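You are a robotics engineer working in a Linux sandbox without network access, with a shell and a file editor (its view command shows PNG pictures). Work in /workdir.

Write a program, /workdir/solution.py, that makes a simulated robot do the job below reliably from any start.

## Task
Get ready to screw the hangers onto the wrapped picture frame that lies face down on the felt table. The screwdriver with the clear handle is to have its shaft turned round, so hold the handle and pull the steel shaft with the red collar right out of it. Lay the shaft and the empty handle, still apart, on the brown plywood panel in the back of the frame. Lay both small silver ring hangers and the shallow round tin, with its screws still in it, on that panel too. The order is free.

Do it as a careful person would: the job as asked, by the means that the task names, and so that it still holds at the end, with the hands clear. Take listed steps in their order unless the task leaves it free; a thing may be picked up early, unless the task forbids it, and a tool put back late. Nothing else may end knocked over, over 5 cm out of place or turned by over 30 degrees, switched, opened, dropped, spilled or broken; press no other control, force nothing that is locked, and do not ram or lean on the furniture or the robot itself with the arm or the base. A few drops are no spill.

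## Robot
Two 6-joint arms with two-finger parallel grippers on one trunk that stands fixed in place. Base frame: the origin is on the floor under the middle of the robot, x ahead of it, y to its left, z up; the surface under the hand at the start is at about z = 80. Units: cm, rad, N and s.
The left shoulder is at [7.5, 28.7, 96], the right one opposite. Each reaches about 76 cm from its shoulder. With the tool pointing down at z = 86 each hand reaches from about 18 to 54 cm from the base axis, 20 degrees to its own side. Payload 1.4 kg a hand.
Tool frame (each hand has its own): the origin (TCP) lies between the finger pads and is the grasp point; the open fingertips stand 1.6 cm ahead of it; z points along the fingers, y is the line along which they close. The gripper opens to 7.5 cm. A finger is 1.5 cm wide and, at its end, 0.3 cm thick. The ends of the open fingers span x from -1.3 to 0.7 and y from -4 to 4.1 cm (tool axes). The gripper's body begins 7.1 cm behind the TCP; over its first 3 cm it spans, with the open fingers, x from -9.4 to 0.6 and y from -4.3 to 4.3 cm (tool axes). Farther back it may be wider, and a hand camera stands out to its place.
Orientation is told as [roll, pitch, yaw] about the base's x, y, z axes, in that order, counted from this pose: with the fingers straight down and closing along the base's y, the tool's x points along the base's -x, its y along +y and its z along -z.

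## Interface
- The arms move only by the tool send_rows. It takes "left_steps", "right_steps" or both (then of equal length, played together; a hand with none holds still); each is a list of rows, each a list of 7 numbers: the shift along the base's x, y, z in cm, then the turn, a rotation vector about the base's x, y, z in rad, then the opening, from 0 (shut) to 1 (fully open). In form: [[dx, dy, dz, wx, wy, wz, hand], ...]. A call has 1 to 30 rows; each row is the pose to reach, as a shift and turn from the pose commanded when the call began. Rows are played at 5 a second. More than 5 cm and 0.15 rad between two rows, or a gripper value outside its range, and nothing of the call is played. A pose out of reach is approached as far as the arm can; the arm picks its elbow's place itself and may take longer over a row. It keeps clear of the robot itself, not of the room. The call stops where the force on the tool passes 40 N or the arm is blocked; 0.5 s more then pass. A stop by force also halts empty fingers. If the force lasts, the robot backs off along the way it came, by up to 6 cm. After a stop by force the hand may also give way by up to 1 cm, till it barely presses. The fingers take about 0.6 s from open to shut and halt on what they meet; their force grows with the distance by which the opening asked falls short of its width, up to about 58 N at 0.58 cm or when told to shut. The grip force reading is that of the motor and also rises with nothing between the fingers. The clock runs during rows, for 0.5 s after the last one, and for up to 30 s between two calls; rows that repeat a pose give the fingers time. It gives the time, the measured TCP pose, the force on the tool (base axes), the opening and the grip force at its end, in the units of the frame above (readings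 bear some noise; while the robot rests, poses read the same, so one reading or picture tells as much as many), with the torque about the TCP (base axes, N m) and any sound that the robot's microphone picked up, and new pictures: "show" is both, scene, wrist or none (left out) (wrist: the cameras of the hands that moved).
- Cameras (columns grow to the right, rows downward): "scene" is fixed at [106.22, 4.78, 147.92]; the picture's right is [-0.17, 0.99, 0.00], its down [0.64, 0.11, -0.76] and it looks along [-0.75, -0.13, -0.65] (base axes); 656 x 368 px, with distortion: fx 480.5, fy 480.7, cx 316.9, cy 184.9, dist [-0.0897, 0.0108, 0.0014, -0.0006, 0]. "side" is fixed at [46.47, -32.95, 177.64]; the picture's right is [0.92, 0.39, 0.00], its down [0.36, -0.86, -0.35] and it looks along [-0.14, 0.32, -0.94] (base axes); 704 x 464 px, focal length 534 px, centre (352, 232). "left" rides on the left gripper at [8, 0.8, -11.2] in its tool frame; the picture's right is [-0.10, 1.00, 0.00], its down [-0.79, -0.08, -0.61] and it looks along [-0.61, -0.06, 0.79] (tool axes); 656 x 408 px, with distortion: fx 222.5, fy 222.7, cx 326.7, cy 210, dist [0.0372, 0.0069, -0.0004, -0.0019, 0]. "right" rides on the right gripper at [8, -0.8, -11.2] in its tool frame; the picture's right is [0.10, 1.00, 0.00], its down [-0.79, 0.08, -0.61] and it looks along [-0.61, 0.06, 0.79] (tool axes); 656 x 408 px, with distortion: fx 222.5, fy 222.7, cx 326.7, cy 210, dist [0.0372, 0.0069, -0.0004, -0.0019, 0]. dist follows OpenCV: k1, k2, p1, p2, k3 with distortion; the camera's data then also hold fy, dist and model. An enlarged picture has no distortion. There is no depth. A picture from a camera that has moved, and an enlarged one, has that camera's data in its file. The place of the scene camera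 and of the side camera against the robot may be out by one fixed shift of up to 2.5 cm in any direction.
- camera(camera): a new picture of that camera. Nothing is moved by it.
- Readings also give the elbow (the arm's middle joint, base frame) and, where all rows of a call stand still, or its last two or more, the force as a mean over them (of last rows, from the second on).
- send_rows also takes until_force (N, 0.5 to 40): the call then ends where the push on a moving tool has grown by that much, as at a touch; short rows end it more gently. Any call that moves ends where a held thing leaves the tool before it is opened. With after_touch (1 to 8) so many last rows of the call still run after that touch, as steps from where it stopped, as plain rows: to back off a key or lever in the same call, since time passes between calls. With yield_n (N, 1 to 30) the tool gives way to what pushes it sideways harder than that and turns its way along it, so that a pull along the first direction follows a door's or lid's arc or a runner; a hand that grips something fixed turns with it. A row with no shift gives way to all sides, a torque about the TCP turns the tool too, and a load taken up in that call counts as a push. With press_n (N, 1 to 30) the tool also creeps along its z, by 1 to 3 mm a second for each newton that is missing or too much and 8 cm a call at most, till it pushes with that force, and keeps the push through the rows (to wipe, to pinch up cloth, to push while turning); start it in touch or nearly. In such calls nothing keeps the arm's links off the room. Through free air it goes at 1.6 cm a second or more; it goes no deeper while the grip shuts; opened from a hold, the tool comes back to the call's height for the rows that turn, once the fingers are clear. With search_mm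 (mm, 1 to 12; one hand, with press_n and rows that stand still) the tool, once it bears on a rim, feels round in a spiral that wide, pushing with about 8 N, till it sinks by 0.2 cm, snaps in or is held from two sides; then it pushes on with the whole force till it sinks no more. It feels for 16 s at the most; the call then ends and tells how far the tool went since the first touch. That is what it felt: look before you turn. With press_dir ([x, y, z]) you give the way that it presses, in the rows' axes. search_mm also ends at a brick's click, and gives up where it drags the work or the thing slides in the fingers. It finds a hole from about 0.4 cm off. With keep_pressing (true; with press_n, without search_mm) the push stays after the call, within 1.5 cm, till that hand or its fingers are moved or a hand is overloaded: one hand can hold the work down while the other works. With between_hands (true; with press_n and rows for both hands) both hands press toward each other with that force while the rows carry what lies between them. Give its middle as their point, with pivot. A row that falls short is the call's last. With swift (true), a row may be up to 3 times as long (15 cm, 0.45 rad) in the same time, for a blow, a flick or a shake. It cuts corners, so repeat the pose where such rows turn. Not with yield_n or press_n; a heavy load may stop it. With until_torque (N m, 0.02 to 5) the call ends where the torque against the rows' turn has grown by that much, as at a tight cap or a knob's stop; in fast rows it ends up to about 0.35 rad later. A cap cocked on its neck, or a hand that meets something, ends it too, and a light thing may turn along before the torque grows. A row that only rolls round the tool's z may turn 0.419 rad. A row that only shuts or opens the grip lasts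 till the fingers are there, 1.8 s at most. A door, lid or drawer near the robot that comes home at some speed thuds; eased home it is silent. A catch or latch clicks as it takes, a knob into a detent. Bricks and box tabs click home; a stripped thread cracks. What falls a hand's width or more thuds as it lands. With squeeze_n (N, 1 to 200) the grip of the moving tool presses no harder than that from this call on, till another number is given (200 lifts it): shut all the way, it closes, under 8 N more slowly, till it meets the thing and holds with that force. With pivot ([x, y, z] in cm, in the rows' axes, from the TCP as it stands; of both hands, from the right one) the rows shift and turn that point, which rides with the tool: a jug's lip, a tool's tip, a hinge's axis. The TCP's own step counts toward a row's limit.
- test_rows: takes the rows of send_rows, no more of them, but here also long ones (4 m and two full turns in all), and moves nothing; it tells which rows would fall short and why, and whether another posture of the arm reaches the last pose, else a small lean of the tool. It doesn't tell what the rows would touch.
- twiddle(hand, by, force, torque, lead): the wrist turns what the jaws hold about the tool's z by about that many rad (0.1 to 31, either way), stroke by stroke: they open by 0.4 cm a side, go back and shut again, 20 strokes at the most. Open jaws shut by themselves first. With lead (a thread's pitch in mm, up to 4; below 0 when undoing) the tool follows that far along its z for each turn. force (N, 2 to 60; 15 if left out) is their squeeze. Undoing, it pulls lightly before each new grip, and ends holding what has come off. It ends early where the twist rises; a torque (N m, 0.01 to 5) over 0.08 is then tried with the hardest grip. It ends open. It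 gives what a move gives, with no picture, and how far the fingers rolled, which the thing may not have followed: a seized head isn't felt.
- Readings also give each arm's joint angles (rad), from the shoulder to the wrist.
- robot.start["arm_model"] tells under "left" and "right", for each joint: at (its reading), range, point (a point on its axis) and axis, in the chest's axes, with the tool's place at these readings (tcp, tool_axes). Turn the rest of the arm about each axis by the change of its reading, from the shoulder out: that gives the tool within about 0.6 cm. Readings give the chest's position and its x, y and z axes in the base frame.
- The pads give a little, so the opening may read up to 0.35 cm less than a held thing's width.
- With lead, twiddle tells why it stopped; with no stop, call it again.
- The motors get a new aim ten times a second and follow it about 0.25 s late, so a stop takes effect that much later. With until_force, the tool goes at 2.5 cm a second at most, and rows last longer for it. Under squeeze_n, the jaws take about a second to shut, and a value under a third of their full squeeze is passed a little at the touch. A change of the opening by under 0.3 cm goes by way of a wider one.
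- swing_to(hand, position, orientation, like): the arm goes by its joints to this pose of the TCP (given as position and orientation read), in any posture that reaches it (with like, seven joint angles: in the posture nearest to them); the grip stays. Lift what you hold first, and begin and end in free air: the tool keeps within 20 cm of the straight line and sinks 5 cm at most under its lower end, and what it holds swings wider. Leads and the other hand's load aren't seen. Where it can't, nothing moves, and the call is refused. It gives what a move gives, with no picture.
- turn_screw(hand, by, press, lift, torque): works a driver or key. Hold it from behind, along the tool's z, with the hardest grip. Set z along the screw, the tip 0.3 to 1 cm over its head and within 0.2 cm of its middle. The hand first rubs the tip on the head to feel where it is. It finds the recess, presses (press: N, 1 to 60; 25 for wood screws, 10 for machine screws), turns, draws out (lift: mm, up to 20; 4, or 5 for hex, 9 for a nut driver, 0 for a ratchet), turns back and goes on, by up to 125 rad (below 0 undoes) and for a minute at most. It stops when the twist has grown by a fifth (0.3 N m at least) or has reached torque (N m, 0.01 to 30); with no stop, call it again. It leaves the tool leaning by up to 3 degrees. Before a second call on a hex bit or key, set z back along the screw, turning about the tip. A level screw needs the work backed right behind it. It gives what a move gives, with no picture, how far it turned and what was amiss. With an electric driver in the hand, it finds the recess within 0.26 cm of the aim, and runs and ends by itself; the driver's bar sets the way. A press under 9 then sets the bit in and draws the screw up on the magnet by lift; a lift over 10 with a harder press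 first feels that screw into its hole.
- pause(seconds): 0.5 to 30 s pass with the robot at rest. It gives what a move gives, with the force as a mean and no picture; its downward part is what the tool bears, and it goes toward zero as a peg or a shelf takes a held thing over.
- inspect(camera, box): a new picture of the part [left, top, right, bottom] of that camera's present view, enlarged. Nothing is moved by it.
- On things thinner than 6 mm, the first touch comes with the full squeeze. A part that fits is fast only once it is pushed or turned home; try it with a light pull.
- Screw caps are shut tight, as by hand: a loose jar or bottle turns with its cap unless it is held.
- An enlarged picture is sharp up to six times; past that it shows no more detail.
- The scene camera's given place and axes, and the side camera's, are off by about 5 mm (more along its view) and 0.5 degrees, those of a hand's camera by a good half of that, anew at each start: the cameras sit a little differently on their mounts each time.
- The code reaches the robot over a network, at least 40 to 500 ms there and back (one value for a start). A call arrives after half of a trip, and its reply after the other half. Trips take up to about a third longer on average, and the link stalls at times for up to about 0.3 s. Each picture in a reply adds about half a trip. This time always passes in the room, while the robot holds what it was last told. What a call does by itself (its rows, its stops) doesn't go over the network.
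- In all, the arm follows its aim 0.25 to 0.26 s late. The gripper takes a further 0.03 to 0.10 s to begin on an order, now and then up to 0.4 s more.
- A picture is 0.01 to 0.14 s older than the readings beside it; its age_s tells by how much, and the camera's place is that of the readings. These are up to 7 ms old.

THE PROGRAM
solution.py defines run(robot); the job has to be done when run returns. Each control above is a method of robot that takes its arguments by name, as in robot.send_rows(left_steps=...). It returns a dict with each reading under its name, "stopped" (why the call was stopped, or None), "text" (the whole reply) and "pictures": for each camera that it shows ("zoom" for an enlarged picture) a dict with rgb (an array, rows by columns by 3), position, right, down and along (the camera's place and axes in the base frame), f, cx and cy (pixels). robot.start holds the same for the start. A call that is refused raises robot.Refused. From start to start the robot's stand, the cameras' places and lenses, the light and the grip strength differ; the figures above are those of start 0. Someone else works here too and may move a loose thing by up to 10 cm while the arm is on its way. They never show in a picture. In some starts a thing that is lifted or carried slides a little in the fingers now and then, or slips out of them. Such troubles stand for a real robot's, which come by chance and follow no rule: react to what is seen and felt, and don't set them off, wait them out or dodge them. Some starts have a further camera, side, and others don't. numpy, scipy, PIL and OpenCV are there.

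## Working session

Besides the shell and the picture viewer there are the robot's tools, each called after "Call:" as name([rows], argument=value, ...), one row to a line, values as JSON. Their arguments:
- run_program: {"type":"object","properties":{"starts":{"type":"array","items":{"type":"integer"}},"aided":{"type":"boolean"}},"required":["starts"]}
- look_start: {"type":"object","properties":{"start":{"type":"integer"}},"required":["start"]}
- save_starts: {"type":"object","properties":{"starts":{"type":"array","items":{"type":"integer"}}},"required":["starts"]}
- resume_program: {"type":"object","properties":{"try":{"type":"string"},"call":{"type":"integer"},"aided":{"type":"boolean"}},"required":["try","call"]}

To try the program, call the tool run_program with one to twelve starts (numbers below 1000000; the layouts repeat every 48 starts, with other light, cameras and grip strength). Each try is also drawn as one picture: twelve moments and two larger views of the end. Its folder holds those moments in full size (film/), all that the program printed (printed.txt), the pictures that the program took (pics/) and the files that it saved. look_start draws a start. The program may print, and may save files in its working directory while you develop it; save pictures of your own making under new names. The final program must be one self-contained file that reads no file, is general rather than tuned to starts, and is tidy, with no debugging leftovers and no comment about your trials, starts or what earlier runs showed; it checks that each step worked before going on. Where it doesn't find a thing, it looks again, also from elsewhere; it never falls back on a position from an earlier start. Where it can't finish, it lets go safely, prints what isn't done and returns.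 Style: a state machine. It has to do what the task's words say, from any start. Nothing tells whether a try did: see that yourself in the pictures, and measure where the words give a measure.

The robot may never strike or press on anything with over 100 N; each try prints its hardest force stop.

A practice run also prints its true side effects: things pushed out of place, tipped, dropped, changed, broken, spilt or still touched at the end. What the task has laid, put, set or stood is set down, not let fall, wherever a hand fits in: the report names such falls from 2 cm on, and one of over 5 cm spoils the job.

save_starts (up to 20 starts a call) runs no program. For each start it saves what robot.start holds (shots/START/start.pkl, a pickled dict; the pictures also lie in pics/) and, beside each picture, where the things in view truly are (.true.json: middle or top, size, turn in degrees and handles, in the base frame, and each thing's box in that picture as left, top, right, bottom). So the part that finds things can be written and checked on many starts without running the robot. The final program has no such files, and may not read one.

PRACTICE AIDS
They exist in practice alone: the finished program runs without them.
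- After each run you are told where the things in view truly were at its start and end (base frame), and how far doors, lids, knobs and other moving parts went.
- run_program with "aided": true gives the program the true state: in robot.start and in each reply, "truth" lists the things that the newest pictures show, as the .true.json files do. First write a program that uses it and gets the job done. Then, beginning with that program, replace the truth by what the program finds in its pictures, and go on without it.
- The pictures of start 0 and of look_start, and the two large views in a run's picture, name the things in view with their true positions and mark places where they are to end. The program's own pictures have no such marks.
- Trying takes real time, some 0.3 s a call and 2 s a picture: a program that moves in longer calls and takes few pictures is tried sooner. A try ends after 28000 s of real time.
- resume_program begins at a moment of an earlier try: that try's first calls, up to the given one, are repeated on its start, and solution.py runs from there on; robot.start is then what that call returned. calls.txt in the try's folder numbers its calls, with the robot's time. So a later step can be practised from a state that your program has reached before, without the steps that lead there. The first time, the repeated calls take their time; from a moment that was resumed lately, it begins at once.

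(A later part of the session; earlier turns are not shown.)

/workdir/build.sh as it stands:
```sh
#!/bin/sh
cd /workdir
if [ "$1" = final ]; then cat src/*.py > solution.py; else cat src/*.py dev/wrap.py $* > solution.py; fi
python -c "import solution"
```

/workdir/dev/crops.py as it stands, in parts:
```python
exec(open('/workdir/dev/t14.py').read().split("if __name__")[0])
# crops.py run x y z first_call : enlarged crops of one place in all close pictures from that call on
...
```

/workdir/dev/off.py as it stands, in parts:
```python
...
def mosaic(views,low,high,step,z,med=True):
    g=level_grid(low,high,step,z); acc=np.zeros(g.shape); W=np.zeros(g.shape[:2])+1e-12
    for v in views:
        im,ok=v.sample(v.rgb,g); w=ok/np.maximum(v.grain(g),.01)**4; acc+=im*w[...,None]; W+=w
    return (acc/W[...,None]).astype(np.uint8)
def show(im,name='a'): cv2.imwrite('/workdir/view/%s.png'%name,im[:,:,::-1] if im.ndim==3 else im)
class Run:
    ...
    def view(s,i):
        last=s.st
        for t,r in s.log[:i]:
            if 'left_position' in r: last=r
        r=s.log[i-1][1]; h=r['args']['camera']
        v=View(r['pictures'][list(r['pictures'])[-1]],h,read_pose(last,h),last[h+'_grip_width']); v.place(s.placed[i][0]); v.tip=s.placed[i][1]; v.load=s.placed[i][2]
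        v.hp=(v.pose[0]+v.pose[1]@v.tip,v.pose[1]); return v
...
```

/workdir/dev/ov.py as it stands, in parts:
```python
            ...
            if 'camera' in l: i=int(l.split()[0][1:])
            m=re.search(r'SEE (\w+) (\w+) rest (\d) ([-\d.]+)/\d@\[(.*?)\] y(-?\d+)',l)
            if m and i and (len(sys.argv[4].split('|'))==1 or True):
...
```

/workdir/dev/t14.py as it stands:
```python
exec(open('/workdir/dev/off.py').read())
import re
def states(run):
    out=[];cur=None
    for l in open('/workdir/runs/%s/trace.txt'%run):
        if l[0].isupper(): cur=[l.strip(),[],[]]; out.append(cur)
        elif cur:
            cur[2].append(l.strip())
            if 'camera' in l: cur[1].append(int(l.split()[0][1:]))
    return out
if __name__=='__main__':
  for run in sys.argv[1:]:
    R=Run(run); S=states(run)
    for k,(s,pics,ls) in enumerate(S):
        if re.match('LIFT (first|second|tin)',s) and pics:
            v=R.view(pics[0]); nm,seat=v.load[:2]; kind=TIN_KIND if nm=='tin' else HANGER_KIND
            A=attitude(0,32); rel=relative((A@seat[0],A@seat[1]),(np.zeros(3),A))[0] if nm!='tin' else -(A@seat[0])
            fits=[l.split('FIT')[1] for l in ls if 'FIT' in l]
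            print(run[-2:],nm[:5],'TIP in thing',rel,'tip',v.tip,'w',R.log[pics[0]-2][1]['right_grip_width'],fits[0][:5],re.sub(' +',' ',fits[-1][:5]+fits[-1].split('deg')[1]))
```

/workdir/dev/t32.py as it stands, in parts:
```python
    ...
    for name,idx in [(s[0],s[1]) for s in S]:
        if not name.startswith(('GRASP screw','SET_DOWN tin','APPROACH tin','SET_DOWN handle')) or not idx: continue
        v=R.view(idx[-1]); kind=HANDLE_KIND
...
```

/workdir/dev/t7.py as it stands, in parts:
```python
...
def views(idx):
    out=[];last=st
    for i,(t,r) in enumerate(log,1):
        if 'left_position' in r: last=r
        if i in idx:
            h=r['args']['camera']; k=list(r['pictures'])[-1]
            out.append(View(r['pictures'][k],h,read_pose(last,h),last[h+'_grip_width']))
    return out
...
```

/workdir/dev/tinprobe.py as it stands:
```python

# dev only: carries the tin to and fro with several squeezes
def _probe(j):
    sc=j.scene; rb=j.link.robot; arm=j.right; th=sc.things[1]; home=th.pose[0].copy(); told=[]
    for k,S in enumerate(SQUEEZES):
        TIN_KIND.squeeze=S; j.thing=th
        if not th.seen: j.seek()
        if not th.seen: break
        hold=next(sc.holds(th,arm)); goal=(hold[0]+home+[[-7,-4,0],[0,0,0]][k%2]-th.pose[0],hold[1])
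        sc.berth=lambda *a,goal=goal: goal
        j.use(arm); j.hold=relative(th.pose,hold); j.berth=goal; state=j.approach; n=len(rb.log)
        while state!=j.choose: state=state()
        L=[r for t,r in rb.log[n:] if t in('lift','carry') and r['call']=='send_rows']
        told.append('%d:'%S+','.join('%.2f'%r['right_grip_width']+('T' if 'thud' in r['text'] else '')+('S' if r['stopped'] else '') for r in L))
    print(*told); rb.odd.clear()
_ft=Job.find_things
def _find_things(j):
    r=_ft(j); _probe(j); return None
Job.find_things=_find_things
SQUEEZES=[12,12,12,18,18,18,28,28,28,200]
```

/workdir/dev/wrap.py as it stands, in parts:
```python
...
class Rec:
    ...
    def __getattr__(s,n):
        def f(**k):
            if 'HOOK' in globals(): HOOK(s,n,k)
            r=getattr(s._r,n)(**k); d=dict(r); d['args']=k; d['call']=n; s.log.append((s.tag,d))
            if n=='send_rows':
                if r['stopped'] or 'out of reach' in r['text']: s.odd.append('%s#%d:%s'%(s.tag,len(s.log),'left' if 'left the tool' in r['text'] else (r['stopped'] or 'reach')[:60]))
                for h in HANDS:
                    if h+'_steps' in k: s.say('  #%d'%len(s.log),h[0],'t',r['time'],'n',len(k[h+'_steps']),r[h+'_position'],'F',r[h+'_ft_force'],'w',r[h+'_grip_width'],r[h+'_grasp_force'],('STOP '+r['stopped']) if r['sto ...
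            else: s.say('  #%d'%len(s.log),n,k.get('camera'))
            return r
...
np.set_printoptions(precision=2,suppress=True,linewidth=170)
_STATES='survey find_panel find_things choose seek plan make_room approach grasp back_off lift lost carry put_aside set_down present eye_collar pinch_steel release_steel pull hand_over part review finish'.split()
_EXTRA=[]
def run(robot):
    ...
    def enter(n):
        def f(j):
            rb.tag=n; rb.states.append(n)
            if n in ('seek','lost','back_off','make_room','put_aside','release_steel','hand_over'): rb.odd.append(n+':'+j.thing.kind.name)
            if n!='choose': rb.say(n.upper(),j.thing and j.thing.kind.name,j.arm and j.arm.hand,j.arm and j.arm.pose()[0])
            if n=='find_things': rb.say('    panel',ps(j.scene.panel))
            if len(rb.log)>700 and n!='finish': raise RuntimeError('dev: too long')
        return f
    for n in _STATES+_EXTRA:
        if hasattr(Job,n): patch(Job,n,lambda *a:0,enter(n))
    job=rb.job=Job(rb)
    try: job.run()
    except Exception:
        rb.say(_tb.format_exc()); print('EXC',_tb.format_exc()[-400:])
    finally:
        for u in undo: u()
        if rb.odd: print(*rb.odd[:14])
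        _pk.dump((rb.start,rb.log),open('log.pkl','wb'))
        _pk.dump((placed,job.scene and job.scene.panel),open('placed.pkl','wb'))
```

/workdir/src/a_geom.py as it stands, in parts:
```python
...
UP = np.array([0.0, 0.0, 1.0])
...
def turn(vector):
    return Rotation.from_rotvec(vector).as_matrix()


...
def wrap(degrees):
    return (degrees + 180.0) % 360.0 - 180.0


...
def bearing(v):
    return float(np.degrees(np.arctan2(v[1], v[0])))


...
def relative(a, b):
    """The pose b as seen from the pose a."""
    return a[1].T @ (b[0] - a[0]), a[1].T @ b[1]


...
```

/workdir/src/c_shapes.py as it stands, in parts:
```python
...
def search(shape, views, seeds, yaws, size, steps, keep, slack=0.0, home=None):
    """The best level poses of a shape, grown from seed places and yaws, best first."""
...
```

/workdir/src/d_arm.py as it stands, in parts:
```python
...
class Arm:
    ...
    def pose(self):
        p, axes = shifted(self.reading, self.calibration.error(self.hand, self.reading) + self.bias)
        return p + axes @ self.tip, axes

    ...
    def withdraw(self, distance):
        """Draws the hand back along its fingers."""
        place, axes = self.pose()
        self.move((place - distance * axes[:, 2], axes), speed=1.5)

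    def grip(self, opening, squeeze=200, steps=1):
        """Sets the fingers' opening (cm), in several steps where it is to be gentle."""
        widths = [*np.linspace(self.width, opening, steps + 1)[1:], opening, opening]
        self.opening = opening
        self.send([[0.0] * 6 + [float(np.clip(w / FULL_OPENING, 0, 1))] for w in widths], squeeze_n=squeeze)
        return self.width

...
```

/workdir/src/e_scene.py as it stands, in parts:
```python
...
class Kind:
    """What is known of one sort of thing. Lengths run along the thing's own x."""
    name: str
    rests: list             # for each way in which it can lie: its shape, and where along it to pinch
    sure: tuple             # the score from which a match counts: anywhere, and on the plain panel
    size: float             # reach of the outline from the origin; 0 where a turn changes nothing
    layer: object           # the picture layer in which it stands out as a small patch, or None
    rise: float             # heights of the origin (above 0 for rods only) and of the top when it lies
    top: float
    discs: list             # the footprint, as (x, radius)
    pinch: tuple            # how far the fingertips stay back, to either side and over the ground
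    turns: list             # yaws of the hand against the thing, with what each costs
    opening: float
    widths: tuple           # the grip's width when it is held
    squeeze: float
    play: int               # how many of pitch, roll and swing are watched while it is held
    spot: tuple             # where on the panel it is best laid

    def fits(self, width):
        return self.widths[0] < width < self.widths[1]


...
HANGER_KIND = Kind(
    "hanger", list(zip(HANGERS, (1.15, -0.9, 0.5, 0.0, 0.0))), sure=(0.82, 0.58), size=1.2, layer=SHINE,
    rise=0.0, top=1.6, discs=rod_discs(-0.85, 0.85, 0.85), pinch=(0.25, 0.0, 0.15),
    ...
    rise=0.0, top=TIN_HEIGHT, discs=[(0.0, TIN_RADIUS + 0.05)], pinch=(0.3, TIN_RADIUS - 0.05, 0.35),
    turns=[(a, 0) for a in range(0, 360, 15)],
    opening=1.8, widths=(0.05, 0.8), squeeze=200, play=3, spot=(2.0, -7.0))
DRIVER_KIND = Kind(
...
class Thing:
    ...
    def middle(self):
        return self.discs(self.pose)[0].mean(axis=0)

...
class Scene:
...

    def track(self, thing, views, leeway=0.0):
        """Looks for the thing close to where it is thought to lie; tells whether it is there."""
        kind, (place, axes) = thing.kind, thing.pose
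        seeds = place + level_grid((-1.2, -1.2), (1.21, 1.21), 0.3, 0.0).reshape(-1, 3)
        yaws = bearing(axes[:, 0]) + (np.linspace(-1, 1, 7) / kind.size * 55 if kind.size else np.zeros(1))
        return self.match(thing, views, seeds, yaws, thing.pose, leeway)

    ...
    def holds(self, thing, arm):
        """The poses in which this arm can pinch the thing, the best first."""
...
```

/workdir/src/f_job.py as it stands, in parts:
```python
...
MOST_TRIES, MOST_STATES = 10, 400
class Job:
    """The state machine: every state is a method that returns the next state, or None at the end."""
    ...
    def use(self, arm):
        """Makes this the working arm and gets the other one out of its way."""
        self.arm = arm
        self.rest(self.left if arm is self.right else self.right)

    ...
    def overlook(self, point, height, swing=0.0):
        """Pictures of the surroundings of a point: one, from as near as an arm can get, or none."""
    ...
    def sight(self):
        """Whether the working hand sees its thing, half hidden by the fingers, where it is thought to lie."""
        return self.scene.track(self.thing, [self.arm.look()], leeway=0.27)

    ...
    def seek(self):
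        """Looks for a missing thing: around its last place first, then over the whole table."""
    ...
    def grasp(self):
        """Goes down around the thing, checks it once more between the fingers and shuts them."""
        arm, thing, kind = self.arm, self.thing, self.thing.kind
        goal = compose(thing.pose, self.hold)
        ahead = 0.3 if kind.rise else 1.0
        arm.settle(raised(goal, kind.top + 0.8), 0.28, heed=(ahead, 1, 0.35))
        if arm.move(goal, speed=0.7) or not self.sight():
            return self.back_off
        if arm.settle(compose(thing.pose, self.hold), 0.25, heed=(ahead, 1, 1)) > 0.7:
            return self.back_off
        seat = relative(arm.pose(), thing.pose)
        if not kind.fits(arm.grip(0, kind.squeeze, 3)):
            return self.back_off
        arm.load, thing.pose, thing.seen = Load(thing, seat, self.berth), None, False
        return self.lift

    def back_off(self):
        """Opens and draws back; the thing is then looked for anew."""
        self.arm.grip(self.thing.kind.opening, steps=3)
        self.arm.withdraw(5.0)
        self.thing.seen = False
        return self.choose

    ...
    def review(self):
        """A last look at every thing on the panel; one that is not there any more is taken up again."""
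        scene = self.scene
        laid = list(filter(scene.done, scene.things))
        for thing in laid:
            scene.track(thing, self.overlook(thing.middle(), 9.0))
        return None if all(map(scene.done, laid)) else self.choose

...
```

View /workdir/view/a.png

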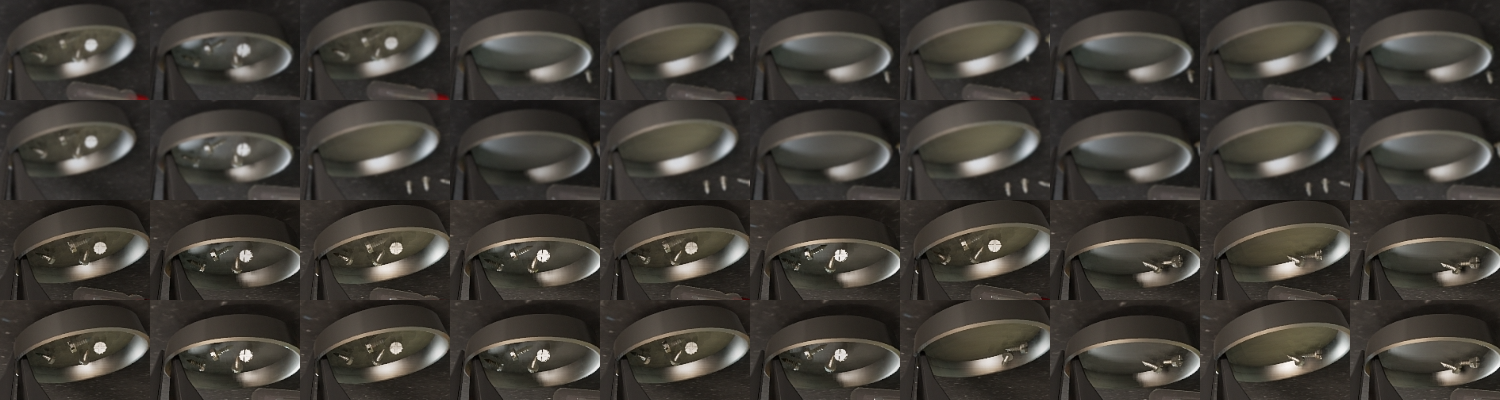

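```bash
cd /workdir; python - <<'E'
s=open('dev/tinprobe.py').read()
s=s.replace("hold=next(sc.holds(th,arm));","hold=min(islice(sc.holds(th,arm),12),key=lambda h:abs(wrap(bearing(h[1][:,1])-90-YAW))+h[0][1]);")
s=s.replace("[[-7,-4,0],[0,0,0]]","[[-8,-2,0],[0,0,0]]").replace("told.append('%d:'%S+","told.append('y%.0f:'%(bearing(hold[1][:,1])-90)+")
s=s.replace("SQUEEZES=[12,12,12,18,18,18,28,28,28,200]","SQUEEZES=[200]*14; YAW=0")
open('dev/tinprobe.py','w').write(s)
E
./build.sh dev/tinprobe.py
```

```text
(no output)
```

Call:
run_program(starts=[13,61,109])

```text
start 13: the program ran to its end; ended at 399 s after 257 calls; force stops 0; side effects: none; picture: runs/016_start13/film.png
truly, at the start (base frame, cm): screwdriver middle [57.9, -11.4, 81.2], turned 3.0 degrees; frame back top [50.0, 22.5, 82.1], turned -90.0 degrees; picture hanger middle [51.9, -6.0, 80.7], turned 0.0 degrees; picture hanger middle [44.9, -8.0, 80.7], turned 0.0 degrees; screw tin middle [48.0, -22.0, 80.7], turned -90.0 degrees; wrapped picture frame middle [50.0, 22.5, 81.3], turned -90.0 degrees; cardboard strip middle [54.9, -41.5, 80.1], turned -90.0 degrees; hanging cord middle [52.2, -61.7, 80.2]; wood screw middle [46.8, -22.6, 80.6], turned 25.0 degrees; screwdriver shaft middle [57.8, -5.9, 81.1], turned 3.0 degrees; stapler base middle [61.7, -41.4, 80.2], turned to 0.1 degrees (shut 170.0, open 0.0)
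truly, at the end (base frame, cm): screwdriver middle [57.9, -11.4, 81.2], turned 3.0 degrees; frame back top [50.0, 22.5, 82.1], turned -90.0 degrees; picture hanger middle [51.9, -6.0, 80.7], turned 0.0 degrees; picture hanger middle [44.9, -8.0, 80.7], turned 0.0 degrees; screw tin middle [48.1, -22.2, 80.7], turned -76.0 degrees; wood screw middle [47.8, -22.5, 80.6], turned -70.0 degrees; wood screw middle [48.9, -24.4, 80.6], turned 15.0 degrees; wood screw middle [48.6, -22.7, 80.6], turned 69.0 degrees; wrapped picture frame middle [50.0, 22.5, 81.3], turned -90.0 degrees; wood screw middle [50.3, -23.9, 80.6], turned 137.0 degrees; cardboard strip middle [54.9, -41.5, 80.1], turned -90.0 degrees; hanging cord middle [52.2, -61.7, 80.2]; stapler base middle [61.7, -41.4, 80.2], turned to 0.1 degrees (shut 170.0, open 0.0)
truly, parts that move: stapler base turns from 170 (shut) to 0 (open) degrees: 0.1 at the start, 0.1 to 0.1 on the way, 0.1 at the end; stapler handle turns from 0 (shut) to 8 (open) degrees: -0 at the start, -0 to -0 on the way, -0 at the end
y0:0.43,0.43 y0:0.32,0.32 y-0:0.25,0.17 y0:0.16,0.16 y1:0.21,0.21 y1:0.20,0.20 y2:0.30,0.30 y2:0.19,0.18 y3:0.17,0.17 y3:0.15,0.15 y3:0.13,0.13 y4:0.17,0.17 y4:0.14,0.14 y4:0.14,0.14
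Not done: screwdriver, tin, hanger, hanger

start 61: the program ran to its end; ended at 394 s after 270 calls; force stops 0; side effects: none; picture: runs/016_start61/film.png
truly, at the start (base frame, cm): screwdriver middle [57.9, -11.4, 81.2], turned 3.0 degrees; frame back top [50.0, 22.5, 82.1], turned -90.0 degrees; picture hanger middle [51.9, -6.0, 80.7], turned 0.0 degrees; picture hanger middle [44.9, -8.0, 80.7], turned 0.0 degrees; screw tin middle [48.0, -22.0, 80.7], turned -90.0 degrees; wrapped picture frame middle [50.0, 22.5, 81.3], turned -90.0 degrees; cardboard strip middle [54.9, -41.5, 80.1], turned -90.0 degrees; hanging cord middle [52.2, -61.7, 80.2]; screwdriver shaft middle [57.8, -6.0, 81.1], turned 3.0 degrees; stapler base middle [61.7, -41.5, 80.2], turned to 0.1 degrees (shut 170.0, open 0.0)
truly, at the end (base frame, cm): screwdriver middle [57.9, -11.4, 81.2], turned 3.0 degrees; frame back top [50.0, 22.5, 82.1], turned -90.0 degrees; picture hanger middle [51.9, -6.0, 80.7], turned 0.0 degrees; picture hanger middle [44.9, -8.0, 80.7], turned 0.0 degrees; screw tin middle [48.3, -22.1, 80.7], turned -106.0 degrees; wrapped picture frame middle [50.0, 22.5, 81.3], turned -90.0 degrees; wood screw middle [49.5, -20.7, 80.6], turned -42.0 degrees; wood screw middle [50.9, -21.0, 81.1], turned 75.0 degrees; cardboard strip middle [54.9, -41.5, 80.1], turned -90.0 degrees; wood screw middle [46.0, 1.8, 80.2], turned -157.0 degrees; hanging cord middle [52.2, -61.7, 80.2]
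truly, parts that move: stapler base turns from 170 (shut) to 0 (open) degrees: 0.1 at the start, 0.1 to 0.1 on the way, 0.1 at the end; stapler handle turns from 0 (shut) to 8 (open) degrees: -0 at the start, -0 to -0 on the way, -0 at the end
y0:0.41,0.42 y1:0.37,0.37 y2:0.17,0.17 y2:0.22,0.20 y3:0.16,0.16 y3:0.15,0.15 y3:0.19,0.18 y4:0.16,0.16T y4:0.19,0.19 y5:0.18,0.18 y5:0.29,0.29 y6:0.18,0.18 y6:0.16,0.18 y7:0.16,0.16
Not done: screwdriver, tin, hanger, hanger

start 109: the program ran to its end; ended at 422 s after 277 calls; force stops 0; side effects: none; picture: runs/016_start109/film.png
truly, at the start (base frame, cm): screwdriver middle [57.9, -11.4, 81.2], turned 3.0 degrees; frame back top [50.0, 22.5, 82.1], turned -90.0 degrees; picture hanger middle [51.9, -6.0, 80.7], turned 0.0 degrees; picture hanger middle [44.9, -8.0, 80.7], turned 0.0 degrees; screw tin middle [48.0, -22.0, 80.7], turned -90.0 degrees; wrapped picture frame middle [50.0, 22.5, 81.3], turned -90.0 degrees; cardboard strip middle [54.9, -41.5, 80.1], turned -90.0 degrees; hanging cord middle [52.2, -61.7, 80.2]; wood screw middle [46.8, -22.6, 80.6], turned 25.0 degrees; wood screw middle [48.5, -20.8, 80.6], turned 102.0 degrees; screwdriver shaft middle [57.8, -6.0, 81.1], turned 3.0 degrees; stapler base middle [61.7, -41.5, 80.2], turned to 0.1 degrees (shut 170.0, open 0.0)
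truly, at the end (base frame, cm): screwdriver middle [57.9, -11.4, 81.2], turned 3.0 degrees; frame back top [50.0, 22.5, 82.1], turned -90.0 degrees; picture hanger middle [51.9, -6.0, 80.7], turned 0.0 degrees; picture hanger middle [44.9, -8.0, 80.7], turned 0.0 degrees; screw tin middle [48.2, -22.4, 80.7], turned -106.0 degrees; wood screw middle [47.0, -20.1, 80.6], turned 72.0 degrees; wood screw middle [48.1, -21.9, 80.6], turned 13.0 degrees; wrapped picture frame middle [50.0, 22.5, 81.3], turned -90.0 degrees; wood screw middle [48.1, -20.5, 80.6], turned -17.0 degrees; wood screw middle [49.9, -23.3, 80.6], turned 157.0 degrees; cardboard strip middle [54.9, -41.5, 80.1], turned -90.0 degrees; hanging cord middle [52.2, -61.7, 80.2]; stapler base middle [61.7, -41.5, 80.2], turned to 0.1 degrees (shut 170.0, open 0.0)
truly, parts that move: stapler base turns from 170 (shut) to 0 (open) degrees: 0.1 at the start, 0.1 to 0.1 on the way, 0.1 at the end; stapler handle turns from 0 (shut) to 8 (open) degrees: -0 at the start, -0 to -0 on the way, -0 at the end
y0:0.47,0.43 y0:0.38,0.38 y-0:0.36,0.30 y0:0.35,0.35 y0:0.16,0.16 y1:0.16,0.16 y1:0.16,0.16 y1:0.18,0.18 y2:0.15,0.14 y3:0.15,0.15 y3:0.16,0.16 y3:0.17,0.17 y2:0.16,0.16 y3:0.14,0.14
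Not done: screwdriver, tin, hanger, hanger
```

```bash
cd /workdir; cat > dev/tins.py <<'E'
exec(open('/workdir/dev/t14.py').read().split("if __name__")[0])
# tins.py runs : the tin's floor from above, before each carry; below it the grip width of that carry
rows=[]
for run in sys.argv[1:]:
    R=Run(run); S=states(run); a=[]
    for k,s in enumerate(S):
        if s[0].startswith('APPROACH tin'):
            m=re.search(r'@\[(.*?)\]',[l for l in s[2] if 'SEE' in l][0]+'@[0 0 0]'); c=np.array([float(x) for x in m[1].split()])
            im=mosaic([R.view(s[1][0])],c[:2]-4.2,c[:2]+4.2,.08,c[2]+.4)[::-1,::-1][:104,:104].copy()
            w=[re.search(r' w ([\d.]+)',l)[1] for q in S[k+1:k+4] if q[0].startswith(('LIFT','CARRY')) for l in q[2] if ' w ' in l]
            cv2.putText(im,' '.join(x[1:] for x in w),(1,100),0,.4,(255,255,0)); a.append(im)
    rows.append(np.hstack(a))
w=max(r.shape[1] for r in rows)
show(np.vstack([cv2.copyMakeBorder(r,0,0,0,w-r.shape[1],0) for r in rows]))
E
python dev/tins.py 016_start13 016_start61 016_start109 && echo ok
```

```text
ok
```

View /workdir/view/a.png

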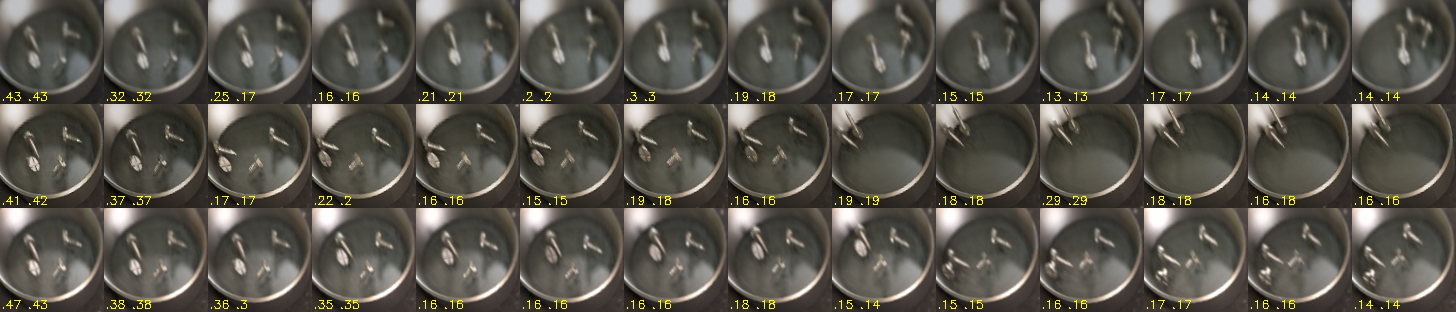

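```bash
cd /workdir; cat > dev/sub.py <<'E'
def sub(f,a,b):
    f='/workdir/'+f; s=open(f).read(); assert s.count(a)==1,(f,a,s.count(a)); open(f,'w').write(s.replace(a,b))
E
python - <<'E'
exec(open('/workdir/dev/sub.py').read())
sub('src/e_scene.py','''    spot: tuple             # where on the panel it is best laid
''','''    spot: tuple             # where on the panel it is best laid
    steady: float = 0.0     # the least width of a pinch in which it stays level
''')
sub('src/e_scene.py','''    turns=[(a, 0) for a in range(0, 360, 15)],
    opening=1.8, widths=(0.05, 0.8), squeeze=200, play=3, spot=(2.0, -7.0))''','''    turns=[(a, 0) for a in range(0, 360, 30)],
    opening=1.8, widths=(0.05, 0.8), squeeze=200, play=3, spot=(2.0, -7.0), steady=0.38)''')
sub('src/f_job.py','''            return self.back_off
        arm.load, thing.pose, thing.seen''','''            return self.back_off
        if arm.width < kind.steady and thing.tries < MOST_TRIES - 2:
            return self.regrip
        arm.load, thing.pose, thing.seen''')
sub('src/f_job.py','''    def back_off(self):''','''    def regrip(self):
        """A narrow pinch tips the tin, and it may jerk: it is let go and taken further round its rim."""
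        arm, thing = self.arm, self.thing
        thing.pose = thing.pose[0], turn(np.radians(15) * UP) @ thing.pose[1]
        arm.grip(thing.kind.opening, steps=3)
        arm.withdraw(5.0)
        self.sight()
        return self.choose

    def back_off(self):''')
sub('dev/wrap.py',"grasp back_off lift","grasp regrip back_off lift")
sub('dev/wrap.py',"('seek','lost',","('seek','regrip','lost',")
sub('dev/wrap.py',"len(rb.log)>700","len(rb.log)>_LIMIT")
sub('dev/wrap.py',"_EXTRA=[]","_EXTRA=[]; _LIMIT=700")
E
cat > dev/tinprobe.py <<'E'

# dev only: carries the tin to and fro
_LIMIT=1500
def _probe(j):
    sc=j.scene; rb=j.link.robot; arm=j.right; th=sc.things[1]; home=th.pose[0].copy(); told=[]; k=0
    while k<COUNT and len(rb.log)<1400:
        j.thing=th
        if not th.seen: j.seek()
        if not th.seen: break
        hold=min(islice(sc.holds(th,arm),12),key=lambda h:abs(wrap(bearing(h[1][:,1])-90-8))/4+h[0][1]); goal=(hold[0]+home+[[-8,-2,0],[0,0,0]][k%2]-th.pose[0],hold[1])
        sc.berth=lambda *a,goal=goal: goal
        j.use(arm); j.hold=relative(th.pose,hold); j.berth=goal; state=j.approach; n=len(rb.log)
        while state!=j.choose: state=state()
        G=[r for t,r in rb.log[n:] if t=='grasp' and r['call']=='send_rows'][-1:]
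        L=[r for t,r in rb.log[n:] if t in('carry',) and r['call']=='send_rows']; k+=bool(L)
        told.append('>'.join('%.0f'%(100*r['right_grip_width'])+('T' if 'thud' in r['text'] else '')+('S' if r['stopped'] else '') for r in G+L))
    print(*told); rb.odd.clear()
_ft=Job.find_things
def _find_things(j):
    r=_ft(j); _probe(j); return None
Job.find_things=_find_things
COUNT=30
E
./build.sh dev/tinprobe.py
```

```text
(no output)
```

Call:
run_program(starts=[13,61,109])

```text
start 13: the program ran to its end; ended at 1102 s after 757 calls; force stops 0; side effects: none; picture: runs/017_start13/film.png
truly, at the start (base frame, cm): screwdriver middle [57.9, -11.4, 81.2], turned 3.0 degrees; frame back top [50.0, 22.5, 82.1], turned -90.0 degrees; picture hanger middle [51.9, -6.0, 80.7], turned 0.0 degrees; picture hanger middle [44.9, -8.0, 80.7], turned 0.0 degrees; screw tin middle [48.0, -22.0, 80.7], turned -90.0 degrees; wrapped picture frame middle [50.0, 22.5, 81.3], turned -90.0 degrees; cardboard strip middle [54.9, -41.5, 80.1], turned -90.0 degrees; hanging cord middle [52.2, -61.7, 80.2]; wood screw middle [46.8, -22.6, 80.6], turned 25.0 degrees; screwdriver shaft middle [57.8, -5.9, 81.1], turned 3.0 degrees; stapler base middle [61.7, -41.4, 80.2], turned to 0.1 degrees (shut 170.0, open 0.0)
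truly, at the end (base frame, cm): screwdriver middle [57.9, -11.4, 81.2], turned 3.0 degrees; frame back top [50.0, 22.5, 82.1], turned -90.0 degrees; picture hanger middle [51.9, -6.0, 80.7], turned 0.0 degrees; picture hanger middle [44.9, -8.0, 80.7], turned 0.0 degrees; screw tin middle [48.2, -22.0, 80.7], turned -92.0 degrees; wood screw middle [47.0, -20.6, 80.6], turned -142.0 degrees; wood screw middle [48.2, -22.0, 80.6], turned -119.0 degrees; wrapped picture frame middle [50.0, 22.5, 81.3], turned -90.0 degrees; wood screw middle [48.2, -19.9, 81.1], turned 126.0 degrees; wood screw middle [50.6, -23.1, 80.6], turned 78.0 degrees; cardboard strip middle [54.9, -41.5, 80.1], turned -90.0 degrees; hanging cord middle [52.2, -61.7, 80.2]; stapler base middle [61.7, -41.4, 80.2], turned to 0.1 degrees (shut 170.0, open 0.0)
truly, parts that move: stapler base turns from 170 (shut) to 0 (open) degrees: 0.1 at the start, 0.1 to 0.1 on the way, 0.1 at the end; stapler handle turns from 0 (shut) to 8 (open) degrees: -0 at the start, -0 to -0 on the way, -0 at the end
46>42 42>40 44>44 48>44 29 40>42 32 36 23 46>46 43>43 45>45 38>38 33 39>36 31 38>41 33 30 42>40 26 37 24 42 19 45>42 44>40 43>2S>2 22 44>40 36 32 43>38 39>38 25 41>41 24 41>36 22 44>1S>1 43>43 40>40 32 27 46>46 41>40 30 35 30 39>36 20 43>43 43>44 36 44>39 35 33 23 46>46
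Not done: screwdriver, tin, hanger, hanger

start 61: the program ran to its end; ended at 864 s after 614 calls; force stops 0; side effects: none; picture: runs/017_start61/film.png
truly, at the start (base frame, cm): screwdriver middle [57.9, -11.4, 81.2], turned 3.0 degrees; frame back top [50.0, 22.5, 82.1], turned -90.0 degrees; picture hanger middle [51.9, -6.0, 80.7], turned 0.0 degrees; picture hanger middle [44.9, -8.0, 80.7], turned 0.0 degrees; screw tin middle [48.0, -22.0, 80.7], turned -90.0 degrees; wrapped picture frame middle [50.0, 22.5, 81.3], turned -90.0 degrees; cardboard strip middle [54.9, -41.5, 80.1], turned -90.0 degrees; hanging cord middle [52.2, -61.7, 80.2]; screwdriver shaft middle [57.8, -6.0, 81.1], turned 3.0 degrees; stapler base middle [61.7, -41.5, 80.2], turned to 0.1 degrees (shut 170.0, open 0.0)
truly, at the end (base frame, cm): screwdriver middle [57.9, -11.4, 81.2], turned 3.0 degrees; frame back top [50.0, 22.5, 82.1], turned -90.0 degrees; picture hanger middle [51.9, -6.0, 80.7], turned 0.0 degrees; picture hanger middle [44.9, -8.0, 80.7], turned 0.0 degrees; screw tin middle [48.3, -21.9, 80.7], turned -136.0 degrees; wood screw middle [46.8, -23.8, 80.6], turned 33.0 degrees; wood screw middle [47.2, -22.4, 80.6], turned -96.0 degrees; wood screw middle [47.6, -23.4, 80.6], turned -76.0 degrees; wrapped picture frame middle [50.0, 22.5, 81.3], turned -90.0 degrees; wood screw middle [48.8, -20.0, 80.6], turned 178.0 degrees; cardboard strip middle [54.9, -41.5, 80.1], turned -90.0 degrees; hanging cord middle [52.2, -61.7, 80.2]; stapler base middle [61.7, -41.5, 80.2], turned to 0.1 degrees (shut 170.0, open 0.0)
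truly, parts that move: stapler base turns from 170 (shut) to 0 (open) degrees: 0.1 at the start, 0.1 to 0.1 on the way, 0.1 at the end; stapler handle turns from 0 (shut) to 8 (open) degrees: -0 at the start, -0 to -0 on the way, -0 at the end
45>45 46>45 40>40 41>39 19 40>38 26 42>41 38>37 20 44>44 44>40 35 28 46>45 42>42 41>41 33 46>44 43>44 42>40 44>44 44>42 39>38 44>44 47>40 43>42 45>45 43>42 46>46 37 33 28 45>39 26 38>0S>0 22 45>43 45>39 45>40 43>36
Not done: screwdriver, tin, hanger, hanger

start 109: the program ran to its end; ended at 1030 s after 691 calls; force stops 0; side effects: none; picture: runs/017_start109/film.png
truly, at the start (base frame, cm): screwdriver middle [57.9, -11.4, 81.2], turned 3.0 degrees; frame back top [50.0, 22.5, 82.1], turned -90.0 degrees; picture hanger middle [51.9, -6.0, 80.7], turned 0.0 degrees; picture hanger middle [44.9, -8.0, 80.7], turned 0.0 degrees; screw tin middle [48.0, -22.0, 80.7], turned -90.0 degrees; wrapped picture frame middle [50.0, 22.5, 81.3], turned -90.0 degrees; cardboard strip middle [54.9, -41.5, 80.1], turned -90.0 degrees; hanging cord middle [52.2, -61.7, 80.2]; wood screw middle [46.8, -22.6, 80.6], turned 25.0 degrees; wood screw middle [48.5, -20.8, 80.6], turned 102.0 degrees; screwdriver shaft middle [57.8, -6.0, 81.1], turned 3.0 degrees; stapler base middle [61.7, -41.5, 80.2], turned to 0.1 degrees (shut 170.0, open 0.0)
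truly, at the end (base frame, cm): screwdriver middle [57.9, -11.4, 81.2], turned 3.0 degrees; frame back top [50.0, 22.5, 82.1], turned -90.0 degrees; picture hanger middle [51.9, -6.0, 80.7], turned 0.0 degrees; picture hanger middle [44.9, -8.0, 80.7], turned 0.0 degrees; screw tin middle [48.2, -22.2, 80.7], turned -64.0 degrees; wood screw middle [46.8, -20.4, 80.6], turned 157.0 degrees; wood screw middle [47.5, -20.3, 80.6], turned -17.0 degrees; wood screw middle [48.2, -21.6, 80.6], turned 42.0 degrees; wrapped picture frame middle [50.0, 22.5, 81.3], turned -90.0 degrees; wood screw middle [49.6, -21.4, 80.6], turned -177.0 degrees; cardboard strip middle [54.9, -41.5, 80.1], turned -90.0 degrees; hanging cord middle [52.2, -61.7, 80.2]; stapler base middle [61.7, -41.5, 80.2], turned to 0.1 degrees (shut 170.0, open 0.0)
truly, parts that move: stapler base turns from 170 (shut) to 0 (open) degrees: 0.1 at the start, 0.1 to 0.1 on the way, 0.1 at the end; stapler handle turns from 0 (shut) to 8 (open) degrees: -0 at the start, -0 to -0 on the way, -0 at the end
44>41 43>40 31 43>46 46>40 44>43 44>43 45>44 38>36 40>35 30 38>33 25 36 23 40>37 42>34 28 38>39 28 39>33 21 48>40 47>44 45>41 43>43 41>39 39>35 21 44>43 44>43 40>38 31 37 23 42>40 35 26 45>40 41>37 19 43>42 40>39 35 25 43>41 35 28 41>37
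Not done: screwdriver, tin, hanger, hanger
```

```bash
cd /workdir; python - <<'E'
exec(open('/workdir/dev/sub.py').read())
sub('src/e_scene.py','sure=(0.82, 0.58)','sure=(0.82, 0.75)')
sub('src/e_scene.py','def track(self, thing, views, leeway=0.0):','def track(self, thing, views, leeway):')
sub('src/f_job.py','scene.track(thing, self.overlook(thing.middle(), 9.0))','scene.track(thing, self.overlook(thing.middle(), 9.0), leeway=0.15)')
sub('dev/wrap.py',"""            if 'HOOK' in globals(): HOOK(s,n,k)
            r=getattr(s._r,n)(**k);""","""            r=('HOOK' in globals() and HOOK(s,n,k)) or getattr(s._r,n)(**k);""")
E
cat > dev/drop.py <<'E'

# dev only: lets loads fall at random points of their first carry
def HOOK(s,n,k):
    if n!='send_rows' or s.tag not in ('carry','present') or 'squeeze_n' in k: return
    if not hasattr(s,'rng'): s.rng=np.random.default_rng(int(s.job.views[0].rgb.sum())%100000); s.had=set()
    j=s.job; th=j.thing; key=j.arm.hand+'_steps'; rows=k.get(key)
    if rows is None or id(th) in s.had or th.kind.name not in KINDS or len(rows)<8: return
    if s.rng.random()>.7: return
    s.had.add(id(th)); cut=int(s.rng.integers(3,len(rows)-1))
    s._r.send_rows(**{key:rows[:cut]})
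    s._r.send_rows(**{key:[[0]*6+[min(1,(j.arm.width+1.2)/7.5)]]*3})
    r=dict(s._r.send_rows(**{key:[[0]*6+[0]]*3})); r['stopped']='dev drop'; r['text']+=' left the tool'
    s.odd.append('@%.0f,%.0f,%.0f'%tuple(r[j.arm.hand+'_position']))
    return r
KINDS=('hanger','screwdriver','handle','shaft')
E
sed -i "s/print(\*rb.odd\[:14\])/print(*[o.replace('screwdriver','drv').replace('hanger','hg') for o in rb.odd if not o.startswith('lost') and ':left' not in o][:30])/" dev/wrap.py; ./build.sh dev/drop.py
```

```text
(no output)
```

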